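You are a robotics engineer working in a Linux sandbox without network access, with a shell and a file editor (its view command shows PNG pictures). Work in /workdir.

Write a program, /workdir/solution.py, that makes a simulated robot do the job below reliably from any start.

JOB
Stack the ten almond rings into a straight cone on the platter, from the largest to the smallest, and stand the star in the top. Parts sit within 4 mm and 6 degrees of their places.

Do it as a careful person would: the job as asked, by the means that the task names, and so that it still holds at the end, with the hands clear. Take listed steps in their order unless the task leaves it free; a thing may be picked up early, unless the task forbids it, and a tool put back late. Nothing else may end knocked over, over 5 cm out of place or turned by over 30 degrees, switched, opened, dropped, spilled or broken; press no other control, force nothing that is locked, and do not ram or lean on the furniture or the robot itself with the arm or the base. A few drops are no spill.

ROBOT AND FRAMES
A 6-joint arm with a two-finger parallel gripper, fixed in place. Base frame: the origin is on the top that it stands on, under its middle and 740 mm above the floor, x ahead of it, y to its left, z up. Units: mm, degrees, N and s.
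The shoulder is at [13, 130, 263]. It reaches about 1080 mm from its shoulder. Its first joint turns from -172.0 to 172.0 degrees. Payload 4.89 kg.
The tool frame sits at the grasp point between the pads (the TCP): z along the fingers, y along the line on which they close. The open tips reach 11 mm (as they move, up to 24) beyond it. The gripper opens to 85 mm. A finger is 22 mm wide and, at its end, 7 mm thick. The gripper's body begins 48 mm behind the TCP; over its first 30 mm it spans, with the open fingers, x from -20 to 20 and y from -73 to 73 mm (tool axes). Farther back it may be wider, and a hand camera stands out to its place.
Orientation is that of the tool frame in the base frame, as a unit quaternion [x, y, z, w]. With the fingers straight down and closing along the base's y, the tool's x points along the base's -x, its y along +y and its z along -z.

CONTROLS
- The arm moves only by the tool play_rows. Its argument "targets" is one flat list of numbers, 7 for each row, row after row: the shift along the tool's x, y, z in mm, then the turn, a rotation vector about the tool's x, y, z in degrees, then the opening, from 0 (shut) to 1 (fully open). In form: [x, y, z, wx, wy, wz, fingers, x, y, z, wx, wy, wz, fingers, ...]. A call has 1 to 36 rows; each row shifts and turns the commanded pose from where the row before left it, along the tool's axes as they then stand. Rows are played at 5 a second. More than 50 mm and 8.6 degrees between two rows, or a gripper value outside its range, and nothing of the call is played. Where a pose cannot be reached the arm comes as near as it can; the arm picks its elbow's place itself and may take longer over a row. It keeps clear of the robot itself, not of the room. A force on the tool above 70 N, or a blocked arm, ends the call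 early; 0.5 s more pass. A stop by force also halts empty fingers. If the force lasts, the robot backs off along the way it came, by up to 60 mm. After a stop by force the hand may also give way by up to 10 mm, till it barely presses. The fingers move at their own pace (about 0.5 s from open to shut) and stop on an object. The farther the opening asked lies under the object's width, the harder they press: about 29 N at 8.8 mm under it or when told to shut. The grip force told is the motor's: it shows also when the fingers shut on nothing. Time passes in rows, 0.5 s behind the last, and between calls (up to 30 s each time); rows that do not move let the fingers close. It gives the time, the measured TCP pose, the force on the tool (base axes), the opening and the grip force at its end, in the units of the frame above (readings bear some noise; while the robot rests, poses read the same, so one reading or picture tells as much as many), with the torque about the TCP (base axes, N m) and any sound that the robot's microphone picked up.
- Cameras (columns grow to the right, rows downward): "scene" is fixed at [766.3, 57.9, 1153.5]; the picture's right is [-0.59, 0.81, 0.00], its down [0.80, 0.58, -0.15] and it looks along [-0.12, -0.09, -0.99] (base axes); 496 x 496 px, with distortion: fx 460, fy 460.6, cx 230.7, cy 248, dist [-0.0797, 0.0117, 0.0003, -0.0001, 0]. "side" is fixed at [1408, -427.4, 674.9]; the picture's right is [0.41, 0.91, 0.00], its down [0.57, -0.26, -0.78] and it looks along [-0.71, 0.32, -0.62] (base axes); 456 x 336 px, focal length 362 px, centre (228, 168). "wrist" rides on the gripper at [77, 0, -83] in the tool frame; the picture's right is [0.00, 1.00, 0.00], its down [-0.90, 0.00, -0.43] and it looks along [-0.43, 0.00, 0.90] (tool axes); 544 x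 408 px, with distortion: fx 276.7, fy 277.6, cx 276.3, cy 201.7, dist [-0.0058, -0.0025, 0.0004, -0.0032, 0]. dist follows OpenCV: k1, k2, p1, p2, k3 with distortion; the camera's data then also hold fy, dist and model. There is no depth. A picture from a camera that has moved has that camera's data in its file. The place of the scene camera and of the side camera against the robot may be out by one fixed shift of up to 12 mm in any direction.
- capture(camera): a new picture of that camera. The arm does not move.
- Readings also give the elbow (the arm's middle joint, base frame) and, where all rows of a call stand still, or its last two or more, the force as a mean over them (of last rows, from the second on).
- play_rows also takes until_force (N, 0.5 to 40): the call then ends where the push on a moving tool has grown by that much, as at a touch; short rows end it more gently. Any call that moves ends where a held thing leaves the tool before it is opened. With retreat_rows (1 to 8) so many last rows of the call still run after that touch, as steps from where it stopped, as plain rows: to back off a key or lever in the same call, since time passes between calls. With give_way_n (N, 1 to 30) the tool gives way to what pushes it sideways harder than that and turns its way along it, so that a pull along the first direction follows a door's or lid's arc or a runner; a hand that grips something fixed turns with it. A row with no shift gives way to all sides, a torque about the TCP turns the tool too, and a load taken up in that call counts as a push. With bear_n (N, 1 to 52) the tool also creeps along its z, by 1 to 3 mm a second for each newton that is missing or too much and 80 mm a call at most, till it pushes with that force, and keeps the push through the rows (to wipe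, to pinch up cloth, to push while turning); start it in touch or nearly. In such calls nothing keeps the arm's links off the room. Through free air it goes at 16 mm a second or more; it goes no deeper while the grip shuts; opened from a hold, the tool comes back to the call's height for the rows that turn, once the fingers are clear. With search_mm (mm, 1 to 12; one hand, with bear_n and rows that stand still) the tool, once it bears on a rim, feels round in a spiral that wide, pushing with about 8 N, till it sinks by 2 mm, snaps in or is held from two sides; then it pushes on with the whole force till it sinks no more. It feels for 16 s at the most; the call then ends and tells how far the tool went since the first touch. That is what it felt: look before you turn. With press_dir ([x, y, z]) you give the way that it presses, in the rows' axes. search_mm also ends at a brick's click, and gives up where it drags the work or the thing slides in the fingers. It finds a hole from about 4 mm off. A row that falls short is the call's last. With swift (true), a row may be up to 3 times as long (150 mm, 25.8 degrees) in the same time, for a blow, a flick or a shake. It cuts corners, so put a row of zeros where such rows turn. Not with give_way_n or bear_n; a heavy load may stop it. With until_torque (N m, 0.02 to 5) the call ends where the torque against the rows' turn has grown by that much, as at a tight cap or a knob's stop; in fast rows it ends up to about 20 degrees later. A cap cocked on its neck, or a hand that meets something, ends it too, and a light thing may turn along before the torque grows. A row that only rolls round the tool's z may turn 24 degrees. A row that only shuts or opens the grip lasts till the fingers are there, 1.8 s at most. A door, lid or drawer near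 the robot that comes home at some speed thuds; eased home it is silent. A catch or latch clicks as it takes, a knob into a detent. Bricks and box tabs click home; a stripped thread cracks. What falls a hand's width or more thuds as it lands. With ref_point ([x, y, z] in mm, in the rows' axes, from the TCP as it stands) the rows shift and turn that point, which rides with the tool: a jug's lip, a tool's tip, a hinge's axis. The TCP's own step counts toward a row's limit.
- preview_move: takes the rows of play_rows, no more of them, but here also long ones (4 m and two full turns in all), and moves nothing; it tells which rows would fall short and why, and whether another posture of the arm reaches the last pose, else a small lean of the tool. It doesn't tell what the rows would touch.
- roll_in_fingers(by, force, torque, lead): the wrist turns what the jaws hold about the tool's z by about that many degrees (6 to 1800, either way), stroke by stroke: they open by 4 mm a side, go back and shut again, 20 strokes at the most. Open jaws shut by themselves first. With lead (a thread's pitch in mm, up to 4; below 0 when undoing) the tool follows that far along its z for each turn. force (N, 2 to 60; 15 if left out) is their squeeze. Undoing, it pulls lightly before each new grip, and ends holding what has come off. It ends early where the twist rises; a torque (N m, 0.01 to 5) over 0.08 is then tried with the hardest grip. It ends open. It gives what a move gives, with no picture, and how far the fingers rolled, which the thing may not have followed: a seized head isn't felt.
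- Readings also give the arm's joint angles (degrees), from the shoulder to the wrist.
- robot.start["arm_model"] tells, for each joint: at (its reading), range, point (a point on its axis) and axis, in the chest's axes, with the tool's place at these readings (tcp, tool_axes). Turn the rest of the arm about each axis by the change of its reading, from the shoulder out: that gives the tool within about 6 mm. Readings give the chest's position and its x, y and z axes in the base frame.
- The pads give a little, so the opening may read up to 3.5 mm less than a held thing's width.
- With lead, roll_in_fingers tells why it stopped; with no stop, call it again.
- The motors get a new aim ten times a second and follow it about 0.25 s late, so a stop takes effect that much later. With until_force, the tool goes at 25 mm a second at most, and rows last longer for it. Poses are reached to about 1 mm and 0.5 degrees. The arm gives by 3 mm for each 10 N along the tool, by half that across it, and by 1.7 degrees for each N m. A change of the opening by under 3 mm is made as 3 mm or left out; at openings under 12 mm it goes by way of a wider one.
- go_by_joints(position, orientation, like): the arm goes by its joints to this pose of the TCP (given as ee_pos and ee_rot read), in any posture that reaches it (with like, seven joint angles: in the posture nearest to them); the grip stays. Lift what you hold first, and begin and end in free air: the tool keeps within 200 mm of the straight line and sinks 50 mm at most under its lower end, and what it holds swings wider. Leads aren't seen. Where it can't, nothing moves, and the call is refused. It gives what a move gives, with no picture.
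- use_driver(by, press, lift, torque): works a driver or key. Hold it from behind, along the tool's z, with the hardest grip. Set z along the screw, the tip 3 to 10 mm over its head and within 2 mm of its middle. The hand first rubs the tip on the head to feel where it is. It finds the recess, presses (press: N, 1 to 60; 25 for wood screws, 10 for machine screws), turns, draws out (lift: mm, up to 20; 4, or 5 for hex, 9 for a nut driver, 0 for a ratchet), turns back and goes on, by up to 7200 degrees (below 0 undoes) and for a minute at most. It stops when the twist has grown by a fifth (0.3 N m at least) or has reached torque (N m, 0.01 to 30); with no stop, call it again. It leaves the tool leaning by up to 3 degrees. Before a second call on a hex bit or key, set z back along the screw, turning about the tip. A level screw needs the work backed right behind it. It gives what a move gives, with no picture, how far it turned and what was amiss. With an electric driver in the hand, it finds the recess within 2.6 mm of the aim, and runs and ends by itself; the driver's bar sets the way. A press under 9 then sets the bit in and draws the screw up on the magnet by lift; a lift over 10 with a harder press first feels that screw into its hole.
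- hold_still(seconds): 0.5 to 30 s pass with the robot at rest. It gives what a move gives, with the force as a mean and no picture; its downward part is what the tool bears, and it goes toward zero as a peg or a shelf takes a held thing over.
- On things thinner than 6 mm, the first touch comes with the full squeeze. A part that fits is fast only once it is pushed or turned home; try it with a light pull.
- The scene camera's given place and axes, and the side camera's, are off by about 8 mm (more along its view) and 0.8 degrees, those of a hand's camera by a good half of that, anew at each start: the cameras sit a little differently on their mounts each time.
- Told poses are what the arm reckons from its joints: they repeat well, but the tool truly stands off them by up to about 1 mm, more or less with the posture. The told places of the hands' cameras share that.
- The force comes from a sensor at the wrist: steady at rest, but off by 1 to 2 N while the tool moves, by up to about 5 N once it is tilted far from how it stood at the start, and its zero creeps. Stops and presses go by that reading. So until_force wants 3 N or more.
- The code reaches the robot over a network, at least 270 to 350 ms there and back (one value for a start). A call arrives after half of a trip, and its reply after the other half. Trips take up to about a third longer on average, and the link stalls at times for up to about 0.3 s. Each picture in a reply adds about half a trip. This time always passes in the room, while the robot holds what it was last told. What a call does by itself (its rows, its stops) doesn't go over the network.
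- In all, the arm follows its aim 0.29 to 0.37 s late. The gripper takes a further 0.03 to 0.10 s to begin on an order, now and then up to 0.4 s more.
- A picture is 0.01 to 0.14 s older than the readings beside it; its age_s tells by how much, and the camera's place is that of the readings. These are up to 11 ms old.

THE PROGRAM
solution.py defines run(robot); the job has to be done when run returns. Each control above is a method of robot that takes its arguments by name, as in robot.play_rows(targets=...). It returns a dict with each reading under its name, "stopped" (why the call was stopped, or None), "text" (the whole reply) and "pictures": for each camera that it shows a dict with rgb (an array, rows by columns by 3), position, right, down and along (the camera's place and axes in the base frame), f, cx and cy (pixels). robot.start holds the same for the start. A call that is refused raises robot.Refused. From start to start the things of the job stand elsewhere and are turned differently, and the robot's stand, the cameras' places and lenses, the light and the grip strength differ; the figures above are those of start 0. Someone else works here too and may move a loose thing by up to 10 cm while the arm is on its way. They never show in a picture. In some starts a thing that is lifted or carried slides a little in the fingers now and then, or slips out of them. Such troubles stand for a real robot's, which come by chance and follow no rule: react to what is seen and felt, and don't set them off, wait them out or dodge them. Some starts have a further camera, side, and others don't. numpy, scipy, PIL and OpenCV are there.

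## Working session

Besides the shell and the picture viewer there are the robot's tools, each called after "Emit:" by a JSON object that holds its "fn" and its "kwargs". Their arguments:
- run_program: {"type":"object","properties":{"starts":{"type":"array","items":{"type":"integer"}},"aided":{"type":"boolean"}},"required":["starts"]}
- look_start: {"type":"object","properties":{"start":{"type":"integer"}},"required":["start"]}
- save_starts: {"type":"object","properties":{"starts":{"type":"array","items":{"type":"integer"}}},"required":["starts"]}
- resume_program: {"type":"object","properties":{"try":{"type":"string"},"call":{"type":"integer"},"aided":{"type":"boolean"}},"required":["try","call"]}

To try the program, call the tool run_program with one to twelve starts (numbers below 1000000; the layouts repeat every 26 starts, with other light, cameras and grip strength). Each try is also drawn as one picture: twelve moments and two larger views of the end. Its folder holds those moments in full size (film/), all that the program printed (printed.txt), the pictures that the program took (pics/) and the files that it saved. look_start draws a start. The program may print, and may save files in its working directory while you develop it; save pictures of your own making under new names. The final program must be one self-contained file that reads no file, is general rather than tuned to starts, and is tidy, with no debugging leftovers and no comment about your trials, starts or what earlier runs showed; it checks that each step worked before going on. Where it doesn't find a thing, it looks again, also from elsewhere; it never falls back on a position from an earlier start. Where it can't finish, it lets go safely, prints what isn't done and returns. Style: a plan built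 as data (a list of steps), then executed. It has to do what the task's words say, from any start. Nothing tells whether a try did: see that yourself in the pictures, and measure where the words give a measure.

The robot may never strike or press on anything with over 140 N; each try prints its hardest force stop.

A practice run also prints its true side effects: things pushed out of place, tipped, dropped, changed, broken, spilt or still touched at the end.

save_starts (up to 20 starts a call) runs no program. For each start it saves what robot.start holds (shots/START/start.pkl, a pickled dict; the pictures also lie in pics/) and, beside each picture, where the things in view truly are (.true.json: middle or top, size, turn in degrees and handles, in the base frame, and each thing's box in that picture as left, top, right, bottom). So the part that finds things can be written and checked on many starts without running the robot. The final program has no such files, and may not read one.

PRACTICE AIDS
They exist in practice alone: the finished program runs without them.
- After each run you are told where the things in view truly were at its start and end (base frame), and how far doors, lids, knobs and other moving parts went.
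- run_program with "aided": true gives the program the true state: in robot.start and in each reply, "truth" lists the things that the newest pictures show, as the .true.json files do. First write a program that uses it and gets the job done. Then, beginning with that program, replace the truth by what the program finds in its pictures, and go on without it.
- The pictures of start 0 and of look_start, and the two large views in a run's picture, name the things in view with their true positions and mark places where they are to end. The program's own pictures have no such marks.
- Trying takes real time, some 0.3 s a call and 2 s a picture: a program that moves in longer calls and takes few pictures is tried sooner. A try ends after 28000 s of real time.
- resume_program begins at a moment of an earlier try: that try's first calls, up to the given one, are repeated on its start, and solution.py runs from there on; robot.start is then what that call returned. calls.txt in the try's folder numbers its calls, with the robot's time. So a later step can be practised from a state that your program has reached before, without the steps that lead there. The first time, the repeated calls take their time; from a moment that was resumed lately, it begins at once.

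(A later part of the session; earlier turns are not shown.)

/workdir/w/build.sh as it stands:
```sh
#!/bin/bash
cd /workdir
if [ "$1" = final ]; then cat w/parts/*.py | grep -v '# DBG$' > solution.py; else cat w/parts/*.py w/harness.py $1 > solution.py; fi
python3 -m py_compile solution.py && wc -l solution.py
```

```bash
cd /workdir/w; cat parts/60_job.py
```

```text
# ---------------------------------------------------------------- the job

def outline_of(part):
    return topper_outline if part == TOPPER else ring_outline(part)


def hover_height(part):
    return 72.0 if part == TOPPER else 48.0


def tilt_of(pose):
    return angle_between(pose.R[:, 2], UP)


class Job:
    """The steps of the job, and what is known while they run."""

    def __init__(self, robot):
        self.room = Room()
        self.arm = Arm(robot, self.room)
        self.done = []
        self.held = None
        self.blocked, self.vacated = [], []

    # -------- getting to know the table

    def rise(self):
        pose = self.arm.pose
        self.arm.slide(Pose(at_height(pose.p, max(pose.p[2], CARD_HEIGHT + 135)), pose.R), 45.0)

    def find_platter(self):
        places = [self.room.platter.p] if self.room.platter else []
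        for place in places + [SHOULDER * [1, 1, 0] + reach * heading(way) for reach, way in TABLE_PLACES]:
            platter = find_platter(self.arm.look(place, 600, 10, bearing(place - SHOULDER)), place, 450)
            if platter:
                self.room.platter = platter
                return
        raise Trouble("the platter is not to be seen")

    def calibrate(self, sights):
        """Find the hand camera's mounting error from views of the platter: (direction, distance, slant)."""
        platter = self.room.platter
        views = [self.arm.look(platter.p, distance, slant, bearing(platter.p - SHOULDER) + yaw)
                 for yaw, distance, slant in sights]
        mount, platter, misfits = calibrate(views, platter)
        dbg("cal", mount, platter.p, misfits)  # DBG
        if misfits.max() > 0.6:
            self.find_platter()
            raise Trouble("the views of the platter disagree")
        self.arm.mount, self.room.platter = mount, platter
        return views

    def find_card(self):
        views = self.calibrate([(-120, 560, 15), (-50, 520, 20), (20, 600, 5), (80, 520, 15), (140, 560, 15)])
        self.room.card = find_card(views, self.room.platter)
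        if not self.room.card:
            raise Trouble("the card is not to be seen")
        self.room.floor = 32.0

    def search_places(self):
        """Places round the platter to look at, first those to either side as seen from the card."""
        along = bearing(self.room.card.R[:, 0])
        ways = ((370, 0), (370, 180), (0, 0), (640, 0), (640, 180), (400, -50), (400, -130), (400, 50), (400, 130))
        return [self.room.platter.p + reach * heading(along + way) for reach, way in ways]

    def scan(self, place, distance=480.0, reach=380.0):
        """Look at a place and note the loose parts round it."""
        view = self.arm.look(at_height(place, 0), distance, 10, bearing(place - SHOULDER))
        self.note_rings(view, place, reach)
        for red, _ in topper_blobs(view)[::-1]:
            collar = view.on_plane(red, COLLAR_RADIUS)[0]
            if TOPPER not in self.done and apart(collar, place) < reach:
                self.room.parts[TOPPER] = Pose(at_height(collar, 0), np.eye(3))

    def note_rings(self, view, place, reach):
        loose = [diameter for diameter in DIAMETERS if diameter not in self.done]
        best = {}
        for _, diameter, middle in ring_candidates(view, place, reach, loose, RING_REST)[:25] if loose else []:
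            fit = fit_outline([view], ring_outline(diameter), Pose(middle, np.eye(3)), (10, 10, 0, 0, 0, 0), (4, 3))
            if fit.support > 0.7 and fit.support * fit.seen > best.get(diameter, 0.5):
                best[diameter], self.room.parts[diameter] = fit.support * fit.seen, fit.pose

    def map_table(self):
        for place in self.search_places()[:2]:
            self.scan(place)
        dbg("map", list(self.room.parts))  # DBG

    def seek(self, part):
        """Look for a part: round the place where it was last seen, then all over the table."""
        last = self.room.parts.pop(part, None)
        for place in ([last.p] if last else []) + self.search_places():
            with suppress(Trouble):
                self.scan(place, 400.0)
            if part in self.room.parts:
                return
        raise Trouble("it is not to be seen")

    def measure(self, part):
        """Close views of a loose part; they give its pose."""
        for _ in range(3):
            if part in self.room.parts:
                guess = self.room.parts[part]
                if part == TOPPER:
                    views = self.look_round(guess.p + 22 * UP, 175, 30, (0, 70, 140))
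                    fit = fit_topper(views, guess.p + COLLAR_RADIUS * UP)
                else:
                    views = [self.arm.look(guess.p, 250, 15)]
                    self.note_rings(views[0], guess.p, 160)
                    fit = fit_outline(views, ring_outline(part), self.room.parts[part], RING_SLACK, (6, 4, 2.5))
                dbg("meas", part, fit)  # DBG
                if fit.support > SURE[part == TOPPER] and fit.seen > 0.5:
                    self.room.parts[part] = fit.pose
                    return views
            self.seek(part)
        raise Trouble("it could not be measured")

    def look_round(self, target, distance, slant, turns):
        """Views of the target from several directions, starting on the side that the wrist is turned to."""
        out = bearing(target - SHOULDER)
        way = 1 if arm_postures(stacked_poses([self.arm.pose]))[1][0] > 0 else -1
        return [self.arm.look(target, distance, slant, out + way * (by - np.mean(turns))) for by in turns]

    def track_platter(self, view):
        """Update the platter's place from a view of it; the cone stands on it."""
        fit = fit_outline([view], band_outline, self.room.platter, (10, 10, 0, 0, 0, 0), (8, 4, 3))
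        dbg("plat", fit)  # DBG
        if fit.support < 0.6 or fit.seen < 0.25:
            self.find_platter()
            raise Trouble("the platter is not where it was")
        for part in self.done:
            self.room.parts[part] = shifted(self.room.parts[part], fit.pose.p - self.room.platter.p)
        self.room.platter = fit.pose

    # -------- taking and placing

    def seat(self, part):
        """Where the part belongs: a ring over the platter's middle, the topper over the top ring's."""
        below = self.room.parts[DIAMETERS[-1]] if part == TOPPER else self.room.platter
        return at_height(below.p, seat_height(part))

    def placings(self, part, in_hand, opening):
        """The hand's poses that seat a part held so, as turned least from the present one."""
        hands = [compose(Pose(self.seat(part), turn(UP, yaw)), inverse(in_hand)) for yaw in range(0, 360, 15)]
        hand, arm = self.room.clearances(stacked_poses(hands), hand_spheres(opening), 0.0)
        free = ((hand > (-5 if part == TOPPER else -1.5)) & (arm > ARM_MARGIN)
                & (self.arm.room_at([staging(hand) for hand in hands]).min(0) > 0))
        roll = arm_postures(stacked_poses([self.arm.pose] + hands))[1]
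        return [hands[k] for k in np.argsort(abs(roll[1:] - roll[0]) + 0.5 * abs(roll[1:])) if free[k]]

    def ranked(self, grasps, part, pose):
        """The holds on a part at this pose that the arm reaches with room for the fingers, the best first."""
        hands = stacked_poses([compose(pose, grasp.hand) for grasp in grasps])
        costs = np.array([grasp.cost for grasp in grasps])
        for opening in {grasp.opening for grasp in grasps}:
            which = np.array([grasp.opening == opening for grasp in grasps])
            rooms = [self.room.clearances(Pose(hands.p[which] + lift * UP, hands.R[which]), hand_spheres(opening), 0.0)
                     for lift in (0, 8, 20, hover_height(part))]
            hand, arm = np.min(rooms, 0)
            costs[which] += np.where((hand > 1) & (arm > 1), 2 * np.clip(5 - hand, 0, 5) + 0.05 * np.clip(70 - arm, 0, 70)
                                     + 1.5 * np.clip(ARM_MARGIN - arm, 0, ARM_MARGIN), np.inf)
        roll = arm_postures(hands)[1]
        costs += 0.015 * abs(roll - arm_postures(stacked_poses([self.arm.pose]))[1]) + 0.01 * abs(roll)
        if part != TOPPER:
            outward = (hands.p - pose.p) * [1, 1, 0] / ((part - WALL) / 2)
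            costs += 10 * np.clip(outward @ self.room.card.R[:, 1] + 0.2, 0, 1)
        for failed in self.blocked:
            alike = (np.linalg.norm(hands.p - failed.p, axis=1) < 35) & (abs(hands.R[..., 1] @ failed.R[:, 1]) > 0.85)
            costs += 15 * alike
        return [grasps[k] for k in np.argsort(costs) if np.isfinite(costs[k])]

    def seating_grasps(self, part, pose):
        """The best few holds with which a part at this pose can be both taken and seated."""
        grasps = self.ranked(collar_grasps(pose) if part == TOPPER else ring_grasps(part), part, pose)
        return list(itertools.islice((g for g in grasps if self.placings(part, inverse(g.hand), g.opening)), 6))

    def pick(self, part, grasps, views):
        """Grip the part and lift it; the views that measured it are checked from just above it."""
        arm, pose = self.arm, self.room.parts[part]
        if not grasps:
            raise Trouble("there is no way to grip it")
        arm.open_to(grasps[0].opening)
        grasps = [grasp for grasp in grasps if grasp.opening == grasps[0].opening]
        grasp = grasps[arm.travel([raised(compose(pose, g.hand), hover_height(part)) for g in grasps], tight=True)]
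        if views:
            view = arm.picture()
            slack = TOPPER_SLACK if part == TOPPER else RING_SLACK
            still = fit_outline([view], outline_of(part), pose, np.zeros(6) + 0.01, (3,))
            fit = fit_outline(views + [view], outline_of(part), pose, slack, (4, 2.5, 2))
            dbg("hover", still, fit)  # DBG
            if still.support < 0.25:
                raise Trouble("it has been moved")
            pose = self.room.parts[part] = fit.pose
        hand = compose(pose, grasp.hand)
        dbg("grasp", hand.p, round(angle_between(hand.R[:, 2], -UP)), grasp.width)  # DBG
        arm.slide(raised(hand, hover_height(part) - 12))
        if arm.lower(hand) > 2.0:
            self.blocked.append(hand)
            raise Trouble("a finger came down on something")
        self.grip(part, grasp)
        self.held = Held(part, compose(inverse(arm.pose), pose), grasp)
        del self.room.parts[part]
        arm.load = placed(part_spheres(part), self.held.pose)
        arm.slide(raised(arm.pose, 55), 12.0)

    def grip(self, part, grasp):
        """Close the fingers, a little tighter or looser each time, till the squeeze is firm but gentle."""
        pinch, stiffness = (4.5, 2.5) if grasp.width == part else (2.3, 4.5)
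        for _ in range(6):
            self.arm.open_to(grasp.width - pinch)
            force = self.arm.reading["grasp_force"]
            dbg("grip", round(pinch, 1), self.arm.reading["opening"], force)  # DBG
            if SQUEEZE[0] < force < SQUEEZE[1] or part == TOPPER and force > SQUEEZE[0]:
                return
            self.arm.open_to(grasp.opening)
            pinch += np.clip((np.mean(SQUEEZE) - force) / stiffness, -2.0, 9.0 / stiffness)
        raise Trouble("the fingers found nothing")

    def measure_in_hand(self, view):
        part, hand = self.held.part, self.arm.pose
        expected = compose(hand, self.held.pose)
        if self.arm.reading["grasp_force"] < 3:
            raise Trouble("it is no longer in the fingers")
        if part == TOPPER:
            outline, slack = topper_outline, TOPPER_SLACK
        else:
            outline, slack = squashed(ring_outline(part), hand, 0.04 if self.held.grasp.width == part else 0.058), RING_SLACK
        fit = fit_outline([view], outline, expected, slack, (6, 4, 2.5, 2))
        dbg("inhand", expected, fit)  # DBG
        if fit.support > SURE[part == TOPPER] and np.linalg.norm(fit.pose.p - expected.p) > 3:
            self.held = self.held._replace(pose=compose(inverse(hand), fit.pose))

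    def place(self):
        """Carry the held part to the cone, measure it in the fingers, and set it down."""
        arm, part, opening = self.arm, self.held.part, self.held.grasp.opening
        hands = self.placings(part, self.held.pose, opening)
        hand = hands[arm.travel([staging(hand) for hand in hands])]
        view = arm.picture()
        self.measure_in_hand(view)
        self.track_platter(view)
        axes = swing(hand.R @ self.held.pose.R[:, 2], UP) @ hand.R @ self.held.pose.R
        hand = compose(Pose(self.seat(part), axes), inverse(self.held.pose))
        arm.slide(raised(hand, 30), 15.0)
        arm.slide(raised(hand, 16 if part == TOPPER else 8), 8.0)
        short = arm.lower(raised(hand, -2.5)) - 2.5
        dbg("down", round(short, 1), arm.reading["force"], compose(arm.pose, self.held.pose))  # DBG
        self.release()

    def release(self):
        arm = self.arm
        self.room.parts[self.held.part] = compose(arm.pose, self.held.pose)
        opening, self.held, arm.load = self.held.grasp.opening, None, np.zeros((0, 4))
        arm.open_to(opening)
        arm.slide(raised(arm.pose, 75), 15.0)

    def check_ring(self, diameter):
        """Look down the cone's axis at the top ring's hole; tell how far it is off the platter's middle."""
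        view = self.arm.look(self.room.platter.p, 270 + seat_height(diameter) / 2, 0)
        self.track_platter(view)
        guess = Pose(self.seat(diameter), np.eye(3))
        fit = fit_outline([view], ring_outline(diameter, hole_only=True), guess, (10, 10, 0, 0, 0, 0), (8, 4, 2.5))
        dbg("check", fit, round(apart(fit.pose.p, guess.p), 1))  # DBG
        if fit.support < 0.6:
            raise Trouble("the ring is not on the cone")
        self.room.parts[diameter] = fit.pose
        return apart(fit.pose.p, guess.p)

    def stack(self, diameter):
        views = self.measure(diameter)
        self.vacated.append(self.room.parts[diameter].p)
        for _ in range(4):
            self.pick(diameter, self.seating_grasps(diameter, self.room.parts[diameter]), views)
            self.place()
            if self.check_ring(diameter) < 2.2:
                break
            views = []
        self.done.append(diameter)

    def fetch_topper(self, views):
        """Lay the topper down where a ring was, turned so that it can be taken for seating."""
        pose = self.room.parts[TOPPER]
        self.pick(TOPPER, self.ranked(fetching_grasps(pose), TOPPER, pose), views)
        for spot, yaw in itertools.product(self.vacated[:2], (0, 60, -60, 120, -120, 180)):
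            there = Pose(at_height(spot, pose.p[2]), turn(UP, yaw) @ pose.R)
            hand = compose(there, inverse(self.held.pose))
            if self.arm.room_at([raised(hand, 60)]).min() > 0 and self.seating_grasps(TOPPER, there):
                self.arm.travel([raised(hand, 60)])
                self.arm.slide(raised(hand, 25))
                self.arm.lower(raised(hand, -4))
                self.release()
                return
        raise Trouble("there is no better place for it")

    def crown(self):
        views = self.measure(TOPPER)
        if not self.seating_grasps(TOPPER, self.room.parts[TOPPER]):
            self.fetch_topper(views)
            views = self.measure(TOPPER)
        self.pick(TOPPER, self.seating_grasps(TOPPER, self.room.parts[TOPPER]), views)
        self.place()
        self.done.append(TOPPER)

    def retire(self):
        self.arm.slide(raised(self.arm.pose, 100), 40.0)

    def recover(self):
        """After a trouble: note where a held part went, and lift the empty hand clear."""
        arm = self.arm
        if self.held:
            self.release()
        else:
            with suppress(Trouble):
                arm.slide(raised(arm.pose, max(0, 110 - arm.pose.p[2])), 15.0)


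def staging(hand):
    """Where the hand waits by the cone: above its place, with the camera over the cone."""
    return shifted(hand, 60 * UP - 55 * hand.R[:, 0] * [1, 1, 0])


Held = namedtuple("Held", "part pose grasp")
Step = namedtuple("Step", "text action arguments")


def make_plan(job):
    return [
        Step("lift the hand above the table", job.rise, ()),
        Step("find the platter", job.find_platter, ()),
        Step("find the card", job.find_card, ()),
        Step("calibrate the hand camera", job.calibrate, (CLOSE_SIGHTS,)),
        Step("find the loose parts", job.map_table, ()),
        *[Step(f"stack the {diameter} mm ring", job.stack, (diameter,)) for diameter in DIAMETERS],
        Step("stand the star in the top", job.crown, ()),
        Step("take the hand clear", job.retire, ()),
    ]


def run(robot):
    job = Job(robot)
    plan = make_plan(job)
    for number, step in enumerate(plan):
        for _ in range(ATTEMPTS):
            try:
                step.action(*step.arguments)
                break
            except (Trouble, robot.Refused) as trouble:
                print(f"{step.text}: {trouble}")
                job.recover()
        else:
            print("Not done: " + "; ".join(step.text for step in plan[number:]))
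            return
    print("The cone is stacked and the star stands in its top.")
```

```bash
cd /workdir/w; cat dev.py; cat ksim.py; ./build.sh; ls ../runs
```

```text
import sys,glob,pickle,json,os,time
sys.path.insert(0,'/workdir/w')
from mont import *
def dbg(*a): pass
for f in sorted(glob.glob('/workdir/w/parts/*.py')): exec(compile(open(f).read(),f,'exec'))
np.set_printoptions(precision=2,suppress=True,linewidth=170)
def truth(s):
    T={}
    for c in ['scene','side','wrist']:
        for x in json.load(open(f'/workdir/shots/{s}/pics/000_{c}.true.json'))['things']:
            if 'size' in x: T[(x['name'],tuple(x['centre']),x['size'][0])]=x
    return list(T.values())
def pick(T,n,size=None):
    r=[t for t in T if t['name'].startswith(n) and (size is None or t['size'][0]==size)]
    return r[0] if r else None
STARTS=sorted(int(os.path.basename(os.path.dirname(f))) for f in glob.glob('/workdir/shots/*/start.pkl'))
def load_views(path):
    L=pickle.load(open(path,'rb')); V={}
    A=heading(np.arange(0,360,4.)); Tn=heading(np.arange(0,360,4.)+90)
    for tag,pic,p,q,o,_ in L['pics']:
        v=View(pic); v.mask_hand(Pose(np.array(p),Rotation.from_quat(q).as_matrix()),o); V.setdefault(tag,[]).append(v)
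    c=pick(L['things'],'red')['centre']; x=np.array([0,0,0,0,0,0,c[0],c[1],12.4])
    for reach in (12,8,4,3,3):
        tr=[trace(v,v.red,x[6:9]+89.3*A,Tn,-A,reach,0.05,ridge=5) for v in V['platter']]
        def res(x):
            for v in V['platter']: v.correct(x[:6])
            return np.concatenate([softened(misses(t,x[6:9]+89.3*A)) for t in tr])
        x=least_squares(res,x).x
    for vs in V.values():
        for v in vs: v.correct(x[:6])
    return L,V,x
def zoom(v,c,r,pts=(),size=480):
    u=v.project(np.array(c,float)); k=size/(2*r*v.pixels_per_mm(np.array(c,float))); M=np.array([[k,0,size/2-k*u[0]],[0,k,size/2-k*u[1]]])
    I=cv2.warpAffine(np.ascontiguousarray(v.lens['rgb'][:,:,::-1]),M,(size,size),flags=cv2.INTER_CUBIC)
    for px,col in pts:
        for q in px: cv2.circle(I,tuple(int(a*16) for a in (M@[q[0],q[1],1])),16,col,-1,cv2.LINE_AA,4)
    return I
def load_log(path):
    L=pickle.load(open(path,'rb')); V={}; TT={}
    for tag,pic,p,q,o,tr in L['pics']:
        v=View(pic); v.mask_hand(Pose(np.array(p),Rotation.from_quat(q).as_matrix()),o); V.setdefault(tag,[]).append(v)
        for t in (tr or []):
            if 'size' in t: TT[(t['name'],tuple(t['centre']),t['size'][0])]=t
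    for t in L['things']:
        if 'size' in t: TT[(t['name'],tuple(t['centre']),t['size'][0])]=t
    return list(TT.values()),V
def drawn(v,groups=()):
    I=np.ascontiguousarray(np.asarray(v.lens['rgb'])[:,:,::-1]).copy()
    for c in cv2.findContours((v.clear<.5).astype(np.uint8),cv2.RETR_LIST,cv2.CHAIN_APPROX_NONE)[0]: cv2.polylines(I,[c],True,(255,0,255))
    for pts,col in groups:
        for q in v.project(np.array(pts,float)):
            if abs(q).max()<2000: cv2.circle(I,tuple(int(a*16) for a in q),20,col,-1,cv2.LINE_AA,4)
    return I
def true_room(T,room):
    pl=at_height(pick(T,'red')['centre'],0); room.platter=Pose(pl,np.eye(3)); room.floor=32.
    L=pick(T,'lea')
    if L: room.card=Pose(at_height(L['centre'],0),turn(UP,L['yaw']))
    for D in DIAMETERS:
        t=pick(T,'alm',D)
        if t: room.parts[D]=Pose(at_height(t['centre'],10.5),np.eye(3))
    room.parts[TOPPER]=true_topper(pick(T,'star'))
def true_topper(t):
    R=turn(UP,t['yaw'])@turn([1,0,0],t['tilt']) if t['tilt']!=83 else turn(UP,135)@turn([1,0,0],83)@turn(UP,80); return Pose(np.array(t['centre'])-33*R[:,2],R)
class FakeRobot:
    Refused=ValueError
    def __init__(s,p=(450,100,400)):
        s.P=Pose(np.array(p,float),hand_axes(0)); s.o=85.; s.start=s.read(); s.rows=0
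    def read(s): return dict(ee_pos=s.P.p,ee_rot=Rotation.from_matrix(s.P.R).as_quat(),opening=s.o,grasp_force=12.,stopped=None,force=[0,0,0])
    def play_rows(s,targets,**k):
        for r in np.reshape(targets,(-1,7)):
            assert np.linalg.norm(r[:3])<=50 and np.linalg.norm(r[3:6])<=8.6,r
            s.P=compose(s.P,Pose(r[:3],turn(r[3:6],1))); s.o=r[6]*85; s.rows+=1
        return s.read()
CARDS={0:(368,-348,133),12:(500,267,41)}
def layout(l):
    T={}
    for s in (l+26,l):
        if s in STARTS:
            for t in truth(s): T[(t['name'],t['size'][0])]=t
    T=list(T.values())
    if not pick(T,'lea'):
        pl=np.array(pick(T,'red')['centre']); x,y,yaw=CARDS.get(l,(pl[0]-185,pl[1]-185,135))
        T.append(dict(name='leaflet',centre=[x,y,133],yaw=yaw,size=[420]))
    return T
class Run:
    def __init__(s,d):
        s.d=d if os.path.isdir(d) else sorted(glob.glob('/workdir/runs/*_start%s'%d))[-1]; s.L=pickle.load(open(s.d+'/log.pkl','rb')); s.calls=s.L['calls']
        fs=[f for f in sorted(glob.glob(s.d+'/pics/*.png'),key=lambda f:int(os.path.basename(f).split('_')[0])) if not os.path.basename(f).startswith('000')]
        s.pic=dict(zip([k+1 for k,c in enumerate(s.calls) if c[0]=='capture'],fs))
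        cal=[d for d in s.L['dbg'] if d[1].startswith('cal')]
        s.mount=np.array(cal[-1][1].split('[')[1].split(']')[0].split(),float) if cal else np.zeros(6)
    def reading(s,n): return next((c[2] for c in s.calls[:n][::-1] if 'ee_pos' in c[2]),s.L['start'])
    def hand(s,n): r=s.reading(n); return Pose(np.array(r['ee_pos']),Rotation.from_quat(r['ee_rot']).as_matrix())
    def view(s,n):
        f=s.pic[n]; p=json.load(open(f[:-4]+'.json')); p['rgb']=cv2.imread(f)[:,:,::-1]; v=View(p); v.correct(s.mount); v.mask_hand(s.hand(n),s.reading(n)['opening']); return v
    def true(s,n,name,size=None):
        for c in s.calls[:n][::-1]:
            t=pick([t for t in c[2].get('truth',[]) if 'size' in t],name,size)
            if t: return t
    def dbg(s,key): return [d for d in s.L['dbg'] if d[1].startswith(key)]
def outline_pts(v,outline,pose): return np.vstack([pose.p+g[1]@pose.R.T for g in outline(v,pose)])
exec(open('/workdir/w/dev.py').read())
Arm.picture=lambda s:None
def ksim(l):
    T=layout(l); rb=FakeRobot(); job=Job(rb); true_room(T,job.room); out=[]; t0=time.time()
    job.track_platter=lambda v:None; job.measure_in_hand=lambda v:None
    def tr(f,*a):
        try: f(*a); return True
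        except Trouble as e: out.append('!%s'%e); job.held=None; job.arm.load=np.zeros((0,4)); rb.P=Pose(np.array([450,100,400.]),hand_axes(0)); job.arm.reading=rb.read()
    pl=job.room.platter.p
    for yaw,d,sl in CLOSE_SIGHTS: tr(job.arm.look,pl,d,sl,bearing(pl-SHOULDER)+yaw)
    for p in job.search_places()[:2]: tr(job.arm.look,p,480,10,bearing(p-SHOULDER))
    for part in DIAMETERS+[TOPPER]:
        if part not in job.room.parts: job.room.parts[part]=Pose(job.seat(part),np.eye(3)); out.append('?'); continue
        P=job.room.parts[part]
        if part==TOPPER: tr(job.look_round,P.p+22*UP,175,30,(0,70,140))
        else: tr(job.arm.look,P.p,250,15)
        job.vacated.append(P.p)
        if part==TOPPER and not job.seating_grasps(part,P): out.append('fetch'); tr(job.fetch_topper,[]); P=job.room.parts[part]; out.append(str(P.p.round()))
        if tr(job.pick,part,job.seating_grasps(part,P),[]):
            lean=angle_between(job.held.grasp.hand.R[:,2],-UP)
            out.append('%s%s%s'%(part,'' if job.held.grasp.width==WALL else 'a','/%.0f'%lean if lean>1 else '')); tr(job.place)
        job.room.parts[part]=Pose(job.seat(part),np.eye(3))
        tr(job.arm.look,pl,300,0)
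    print(l,' '.join(out),'rows',rb.rows,'%.1fs'%(time.time()-t0))
for l in (map(int,sys.argv[1:]) if sys.argv[1:] else range(26)): ksim(l)
1228 solution.py
003_start0
003_start2
004_start0
004_start2
005_start0
006_start0
006_start2
006_start3
006_start5
007_start0
007_start2
007_start7
008_start53
008_start56
008_start64
009_start52
010_start52
011_start52
```

Emit:
{"fn": "run_program", "kwargs": {"starts": [52,53,54], "aided": true}}

```text
start 52: the program ran to its end; ended at 456 s after 244 calls; force stops 0; side effects: none; picture: runs/012_start52/film.png
truly, at the start (base frame, mm): red rimmed platter middle [534.0, -135.0, 7.0], turned 142.0 degrees; almond ring middle [760.0, -407.0, 10.0], turned 135.0 degrees; almond ring middle [257.0, 80.0, 10.0], turned 174.0 degrees; almond ring middle [477.0, 95.0, 10.0], turned -149.0 degrees; almond ring middle [642.0, -303.0, 10.0], turned -114.0 degrees; almond ring middle [369.0, -30.0, 10.0], turned -75.0 degrees; almond ring middle [793.0, -117.0, 10.0], turned 167.0 degrees; almond ring middle [366.0, 174.0, 10.0], turned -1.0 degrees; almond ring middle [970.0, -298.0, 10.0], turned 92.0 degrees; almond ring middle [760.0, -407.0, 10.0], turned 71.0 degrees; almond ring middle [257.0, 80.0, 10.0], turned 110.0 degrees; star topper middle [470.0, 237.0, 33.0], turned 132.0 degrees; lined cookie sheet middle [764.0, -304.0, 7.0], turned 135.0 degrees; leaflet middle [368.0, -348.0, 133.0], turned 133.0 degrees; lined cookie sheet middle [361.0, 86.0, 7.0], turned 137.0 degrees
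truly, at the end (base frame, mm): red rimmed platter middle [534.0, -135.0, 7.0], turned 142.0 degrees; almond ring middle [535.0, -136.0, 14.0], turned 151.0 degrees; almond ring middle [534.0, -136.0, 27.0], turned 142.0 degrees; almond ring middle [536.0, -135.0, 40.0], turned -178.0 degrees; almond ring middle [535.0, -135.0, 53.0], turned -99.0 degrees; almond ring middle [535.0, -136.0, 66.0], turned -75.0 degrees; almond ring middle [534.0, -135.0, 79.0], turned 151.0 degrees; almond ring middle [535.0, -134.0, 92.0], turned -31.0 degrees; almond ring middle [534.0, -136.0, 105.0], turned 90.0 degrees; almond ring middle [533.0, -136.0, 118.0], turned 86.0 degrees; almond ring middle [533.0, -135.0, 131.0], turned 83.0 degrees; star topper middle [532.0, -135.0, 159.0], turned 89.0 degrees; leaflet middle [368.0, -348.0, 133.0], turned 133.0 degrees; lined cookie sheet middle [361.0, 86.0, 7.0], turned 137.0 degrees; lined cookie sheet middle [764.0, -304.0, 7.0], turned 135.0 degrees
244 The cone is stacked and the star stands in its top.

start 53: the program ran to its end; ended at 745 s after 362 calls; force stops 0; side effects: none; picture: runs/012_start53/film.png
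truly, at the start (base frame, mm): red rimmed platter middle [647.0, -32.0, 7.0], turned 135.0 degrees; almond ring middle [866.0, -301.0, 10.0], turned 135.0 degrees; almond ring middle [377.0, 189.0, 10.0], turned 172.0 degrees; almond ring middle [615.0, 184.0, 10.0], turned -50.0 degrees; almond ring middle [768.0, -170.0, 10.0], turned 22.0 degrees; almond ring middle [504.0, 77.0, 10.0], turned 55.0 degrees; almond ring middle [918.0, -28.0, 10.0], turned -8.0 degrees; almond ring middle [490.0, 278.0, 10.0], turned -3.0 degrees; almond ring middle [1078.0, -201.0, 10.0], turned 126.0 degrees; almond ring middle [866.0, -301.0, 10.0], turned 71.0 degrees; almond ring middle [377.0, 189.0, 10.0], turned 108.0 degrees; star topper middle [383.0, 413.0, 13.0], turned -143.0 degrees; lined cookie sheet middle [481.0, 191.0, 7.0], turned 135.0 degrees; leaflet middle [438.0, -187.0, 133.0], turned 134.0 degrees
truly, at the end (base frame, mm): red rimmed platter middle [647.0, -32.0, 7.0], turned 135.0 degrees; almond ring middle [647.0, -32.0, 14.0], turned 150.0 degrees; almond ring middle [648.0, -31.0, 27.0], turned 142.0 degrees; almond ring middle [648.0, -30.0, 40.0], turned -66.0 degrees; almond ring middle [647.0, -31.0, 53.0], turned 22.0 degrees; almond ring middle [649.0, -30.0, 66.0], turned 41.0 degrees; almond ring middle [650.0, -31.0, 79.0], turned -7.0 degrees; almond ring middle [648.0, -31.0, 92.0], turned -35.0 degrees; almond ring middle [649.0, -31.0, 105.0], turned -28.0 degrees; almond ring middle [651.0, -31.0, 118.0], turned 86.0 degrees; almond ring middle [656.0, -32.0, 131.0], turned 76.0 degrees; star topper middle [554.0, -128.0, 13.0], turned -160.0 degrees; leaflet middle [439.0, -187.0, 133.0], turned 134.0 degrees; lined cookie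 sheet middle [486.0, 191.0, 7.0], turned 136.0 degrees; lined cookie sheet middle [870.0, -198.0, 7.0], turned 135.0 degrees
178 stack the 72 mm ring: the platter is not where it was
277 stand the star in the top: the platter is not where it was
304 stand the star in the top: the platter is not where it was
331 stand the star in the top: the platter is not where it was
347 stand the star in the top: there is no way to grip it
354 stand the star in the top: there is no way to grip it
361 stand the star in the top: there is no way to grip it
362 Not done: stand the star in the top; take the hand clear

start 54: the program ran to its end; ended at 724 s after 389 calls; force stops 0; side effects: none; picture: runs/012_start54/film.png
truly, at the start (base frame, mm): red rimmed platter middle [544.0, 2.0, 7.0], turned 135.0 degrees; almond ring middle [733.0, -290.0, 10.0], turned 134.0 degrees; almond ring middle [258.0, 223.0, 10.0], turned 169.0 degrees; almond ring middle [479.0, 217.0, 10.0], turned -154.0 degrees; almond ring middle [673.0, -129.0, 10.0], turned -69.0 degrees; almond ring middle [360.0, 103.0, 10.0], turned -80.0 degrees; almond ring middle [788.0, -41.0, 10.0], turned 38.0 degrees; almond ring middle [376.0, 306.0, 10.0], turned -6.0 degrees; almond ring middle [871.0, -128.0, 10.0], turned 34.0 degrees; almond ring middle [733.0, -290.0, 10.0], turned 70.0 degrees; almond ring middle [258.0, 223.0, 10.0], turned 105.0 degrees; star topper middle [281.0, 447.0, 13.0], turned -137.0 degrees; leaflet middle [350.0, -187.0, 133.0], turned 135.0 degrees; lined cookie sheet middle [362.0, 220.0, 7.0], turned 132.0 degrees
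truly, at the end (base frame, mm): red rimmed platter middle [544.0, 2.0, 7.0], turned 135.0 degrees; almond ring middle [548.0, -3.0, 14.0], turned 152.0 degrees; almond ring middle [545.0, 3.0, 27.0], turned 137.0 degrees; almond ring middle [544.0, 4.0, 40.0], turned 176.0 degrees; almond ring middle [544.0, 4.0, 53.0], turned -69.0 degrees; almond ring middle [545.0, 4.0, 66.0], turned -95.0 degrees; almond ring middle [545.0, 3.0, 79.0], turned 38.0 degrees; almond ring middle [545.0, 3.0, 92.0], turned -52.0 degrees; almond ring middle [544.0, 4.0, 105.0], turned 31.0 degrees; almond ring middle [544.0, 6.0, 118.0], turned 84.0 degrees; almond ring middle [544.0, 4.0, 131.0], turned 74.0 degrees; star topper middle [281.0, 447.0, 13.0], turned -137.0 degrees; leaflet middle [350.0, -187.0, 133.0], turned 135.0 degrees; lined cookie sheet middle [738.0, -187.0, 7.0], turned 134.0 degrees
187 stack the 92 mm ring: stopped in row 5: the held thing left the tool; the commanded pose is now the measured one
216 stack the 82 mm ring: stopped in row 5: the held thing left the tool; the commanded pose is now the measured one
296 stack the 52 mm ring: the ring is not on the cone
302 stack the 52 mm ring: it has been moved
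323 stack the 52 mm ring: the ring is not on the cone
344 stack the 52 mm ring: the ring is not on the cone
368 stack the 52 mm ring: it is not to be seen
388 stack the 52 mm ring: it is not to be seen
389 Not done: stack the 52 mm ring; stand the star in the top; take the hand clear
```

```bash
cd /workdir/runs; grep -v -E '^[0-9]+ (low)' 012_start52/dbg.txt | tail -32; echo; tail -n +50 012_start53/dbg.txt | grep -v ' low '
```

```text
176 plat <[533.7 -135.4 -0.16] t0.0 s0.89 v0.52>
179 down 0.3 [-1.1 0.70 1.9] [533.4 -134.9 105.8] t0.3
183 plat <[533.6 -135.0 -0.16] t0.0 s1.00 v1.00>
183 check <[533.4 -136.3 105.5] t0.0 s1.00 v1.00> 1.3
185 meas 62 <[759.8 -406.7 11.1] t0.4 s0.91 v1.00>
188 hover <[759.8 -406.7 11.1] t0.4 s0.77 v1.00> <[759.8 -406.6 10.2] t0.5 s0.88 v1.00>
188 grasp [759.7 -406.5 24.2] 1 62
191 grip 4.5 59.6 5.0
193 grip 7.7 58.0 14.7
196 inhand [582.0 -161.9 178.1] t0.4 <[580.7 -162.3 177.8] t0.9 s0.89 v0.85>
196 plat <[533.5 -135.1 -0.16] t0.0 s0.94 v0.73>
199 down -0.3 [0.50 -0.60 0.80] [533.7 -135.1 118.2] t0.2
203 plat <[533.9 -135.4 -0.16] t0.0 s1.00 v1.00>
203 check <[533.1 -136.6 118.5] t0.0 s1.00 v1.00> 1.5
205 meas 52 <[256.6 80.1 12.2] t0.5 s0.86 v1.00>
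208 hover <[256.6 80.1 12.2] t0.5 s0.79 v1.00> <[256.2 80.0 11.4] t1.5 s0.88 v1.00>
208 grasp [258.6 80.3 30.5] 27 52
211 grip 4.5 49.7 6.2
213 grip 7.2 48.4 16.0
216 inhand [580.7 -147.7 192.6] t0.3 <[579.4 -148.1 192.5] t0.9 s0.73 v0.84>
216 plat <[533.5 -135.0 -0.16] t0.0 s0.88 v0.82>
219 down 2.4 [-0.10 -2.6 0.80] [533.8 -134.8 133.9] t0.4
223 plat <[533.5 -135.4 -0.16] t0.0 s1.00 v1.00>
223 check <[532.6 -134.9 131.5] t0.0 s0.93 v1.00> 1.1
229 meas topper <[470.8 237.4 -1.2] t1.7 s0.70 v1.00>
232 hover <[470.8 237.4 -1.2] t1.7 s0.76 v1.00> <[470.6 237.1 -0.98] t1.4 s0.68 v1.00>
232 grasp [470.3 236.3 34.5] 1 34.0
235 grip 2.3 34.0 20.5
238 inhand [532.6 -189.8 187.0] t0.4 <[533.3 -190.6 185.0] t1.2 s1.00 v0.57>
238 plat <[533.6 -135.3 -0.16] t0.0 s1.00 v0.76>
241 down -0.2 [0.10 -0.80 1.1] [532.3 -135.3 125.8] t0.3
244 PRINT The cone is stacked and the star stands in its top.

107 check <[646.9 -31.7 53.5] t0.0 s1.00 v1.00> 0.0
109 meas 102 <[503.8 76.7 11.2] t0.4 s0.93 v1.00>
112 hover <[503.8 76.7 11.2] t0.4 s0.73 v0.81> <[503.8 76.7 10.5] t0.5 s0.90 v0.91>
112 grasp [503.7 120.2 30.6] 0 15.0
115 grip 2.3 15.2 6.8
117 grip 3.7 14.7 14.8
120 inhand [699.3 -46.5 126.5] t0.2 <[700.1 -45.2 127.2] t0.7 s0.75 v0.56>
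120 plat <[647.1 -31.6 0.49] t0.0 s0.84 v0.76>
123 down -0.1 [0.40 1.4 0.60] [647.3 -31.0 66.6] t0.3
127 plat <[646.6 -31.9 0.49] t0.0 s1.00 v0.92>
127 check <[647.7 -30.7 66.5] t0.0 s0.97 v1.00> 1.6
129 meas 92 <[917.4 -28.4 10.5] t0.5 s0.90 v1.00>
132 hover <[917.4 -28.4 10.5] t0.5 s0.89 v0.83> <[917.4 -28.5 10.4] t0.3 s0.90 v0.92>
132 grasp [927.2 8.7 30.4] 0 15.0
135 grip 2.3 15.6 10.8
138 inhand [700.5 -45.2 139.5] t0.3 <[700.2 -44.4 140.7] t1.2 s0.80 v0.56>
138 plat <[647.0 -32.0 0.49] t0.0 s0.78 v0.77>
141 down 0.0 [-0.10 -0.10 -0.20] [647.7 -31.7 79.7] t0.3
145 plat <[646.8 -31.7 0.49] t0.0 s1.00 v0.93>
145 check <[648.0 -31.4 79.5] t0.0 s1.00 v1.00> 1.1
147 meas 82 <[489.6 277.8 11.4] t0.5 s0.91 v1.00>
150 hover <[489.6 277.8 11.4] t0.5 s0.86 v0.84> <[489.5 277.8 11.0] t0.2 s0.91 v0.92>
150 grasp [489.5 311.4 30.9] 0 15.0
153 grip 2.3 16.1 15.2
156 inhand [694.5 -58.9 153.1] t0.3 <[693.3 -56.6 153.5] t0.3 s0.82 v0.53>
156 plat <[647.0 -31.9 0.49] t0.0 s0.81 v0.78>
159 down 0.2 [-0.20 0.40 0.70] [646.8 -31.8 92.7] t0.1
163 plat <[646.7 -32.0 0.49] t0.0 s1.00 v0.97>
163 check <[645.3 -31.3 92.5] t0.0 s1.00 v1.00> 1.6
165 meas 72 <[1079.8 -202.1 7.8] t5.4 s0.87 v1.00>
168 hover <[1079.8 -202.1 7.8] t5.4 s0.44 v1.00> <[1078.2 -201.3 9.7] t6.3 s0.76 v1.00>
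168 grasp [1077.2 -201.2 24.5] 36 72
171 grip 4.5 68.9 4.1
173 grip 8.1 66.9 10.2
176 inhand [682.7 -52.3 165.6] t0.2 <[683.0 -52.9 166.1] t2.8 s0.41 v0.91>
176 plat <[646.7 -32.0 0.49] t0.0 s0.00 v0.00>
178 PRINT stack the 72 mm ring: the platter is not where it was
182 meas 72 <[597.1 -24.9 487.7] t51.7 s0.23 v1.00>
202 meas 72 <[309.7 23.6 9.6] t1.5 s0.90 v1.00>
205 hover <[309.7 23.6 9.6] t1.5 s0.79 v0.48> <[309.8 23.5 9.1] t2.9 s0.88 v0.75>
205 grasp [300.4 52.2 29.5] 35 15.0
208 grip 2.3 14.1 3.3
210 grip 4.3 13.6 9.9
213 inhand [691.2 -18.2 165.7] t0.2 <[690.3 -17.9 165.5] t1.3 s0.69 v0.43>
213 plat <[646.7 -31.7 0.00] t0.0 s0.84 v0.71>
216 down 0.8 [0.50 0.80 -2.4] [647.5 -32.3 106.4] t0.1
220 plat <[646.8 -31.7 0.00] t0.0 s1.00 v0.98>
220 check <[646.2 -32.0 105.5] t0.0 s1.00 v1.00> 0.7
222 meas 62 <[865.9 -300.8 11.6] t0.8 s0.88 v1.00>
225 hover <[865.9 -300.8 11.6] t0.8 s0.89 v1.00> <[865.9 -300.8 11.5] t0.4 s0.89 v1.00>
225 grasp [865.9 -300.9 25.5] 0 62
228 grip 4.5 59.2 6.4
230 grip 7.1 58.3 12.7
233 inhand [694.2 -4.1 178.7] t0.1 <[694.3 -4.9 178.0] t0.1 s0.79 v0.86>
233 plat <[646.7 -31.7 0.00] t0.0 s1.00 v0.80>
236 down 0.8 [-0.20 -0.40 0.00] [647.5 -31.8 119.3] t0.2
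240 plat <[646.9 -31.7 0.00] t0.0 s1.00 v1.00>
240 check <[648.3 -32.1 118.5] t0.0 s0.92 v1.00> 1.4
242 meas 52 <[376.8 188.6 11.3] t0.8 s0.89 v1.00>
245 hover <[376.8 188.6 11.3] t0.8 s0.88 v1.00> <[376.5 188.4 11.4] t1.1 s0.88 v1.00>
245 grasp [379.2 189.7 29.3] 9 52
248 grip 4.5 49.3 5.9
250 grip 7.3 47.5 11.6
253 inhand [701.1 -32.7 192.2] t0.4 <[700.4 -32.6 192.8] t1.0 s0.91 v0.82>
253 plat <[646.8 -31.8 0.00] t0.0 s0.94 v1.00>
256 down 0.7 [1.2 -0.60 -0.30] [647.6 -32.3 132.3] t0.3
260 plat <[646.9 -31.9 0.00] t0.0 s1.00 v1.00>
260 check <[647.9 -32.0 131.5] t0.0 s0.93 v1.00> 0.9
266 meas topper <[398.3 387.0 23.2] t111.2 s0.74 v1.00>
269 hover <[398.3 387.0 23.2] t111.2 s0.30 v1.00> <[398.9 387.0 22.8] t110.1 s0.67 v1.00>
269 grasp [383.8 413.0 28.2] 40 34.0
272 grip 2.3 34.1 20.4
275 inhand [656.7 -49.4 186.2] t0.1 <[653.9 -43.1 183.4] t10.3 s0.84 v0.51>
275 plat <[646.9 -31.9 0.00] t0.0 s0.00 v0.00>
277 PRINT stand the star in the top: the platter is not where it was
285 meas topper <[592.0 -26.4 562.2] t0.0 s0.00 v0.00>
293 meas topper <[508.4 -28.1 16.6] t99.5 s0.59 v1.00>
296 hover <[508.4 -28.1 16.6] t99.5 s0.35 v1.00> <[507.8 -28.0 17.4] t100.0 s0.57 v1.00>
296 grasp [504.6 0.59 28.1] 30 34.0
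299 grip 2.3 33.7 20.6
302 inhand [653.6 -49.9 187.3] t0.5 <[652.7 -47.3 179.8] t4.3 s0.95 v0.47>
302 plat <[646.7 -31.8 0.00] t0.0 s0.00 v0.00>
304 PRINT stand the star in the top: the platter is not where it was
312 meas topper <[591.7 -61.8 579.8] t0.0 s0.00 v0.00>
320 meas topper <[480.0 56.4 25.7] t108.8 s0.60 v1.00>
323 hover <[480.0 56.4 25.7] t108.8 s0.37 v1.00> <[480.7 56.5 24.4] t107.2 s0.55 v1.00>
323 grasp [459.2 77.3 31.1] 39 34.0
326 grip 2.3 34.1 16.5
329 inhand [652.9 -51.6 186.3] t0.1 <[651.0 -47.2 182.5] t5.5 s0.81 v0.55>
329 plat <[646.8 -31.5 0.00] t0.0 s0.00 v0.00>
331 PRINT stand the star in the top: the platter is not where it was
339 meas topper <[603.1 9.6 570.9] t0.0 s0.00 v0.00>
347 meas topper <[540.7 -100.6 23.4] t110.6 s0.69 v1.00>
347 PRINT stand the star in the top: there is no way to grip it
354 meas topper <[540.6 -101.1 22.6] t110.2 s0.72 v1.00>
354 PRINT stand the star in the top: there is no way to grip it
361 meas topper <[540.5 -100.8 22.5] t110.2 s0.70 v1.00>
361 PRINT stand the star in the top: there is no way to grip it
362 PRINT Not done: stand the star in the top; take the hand clear
```

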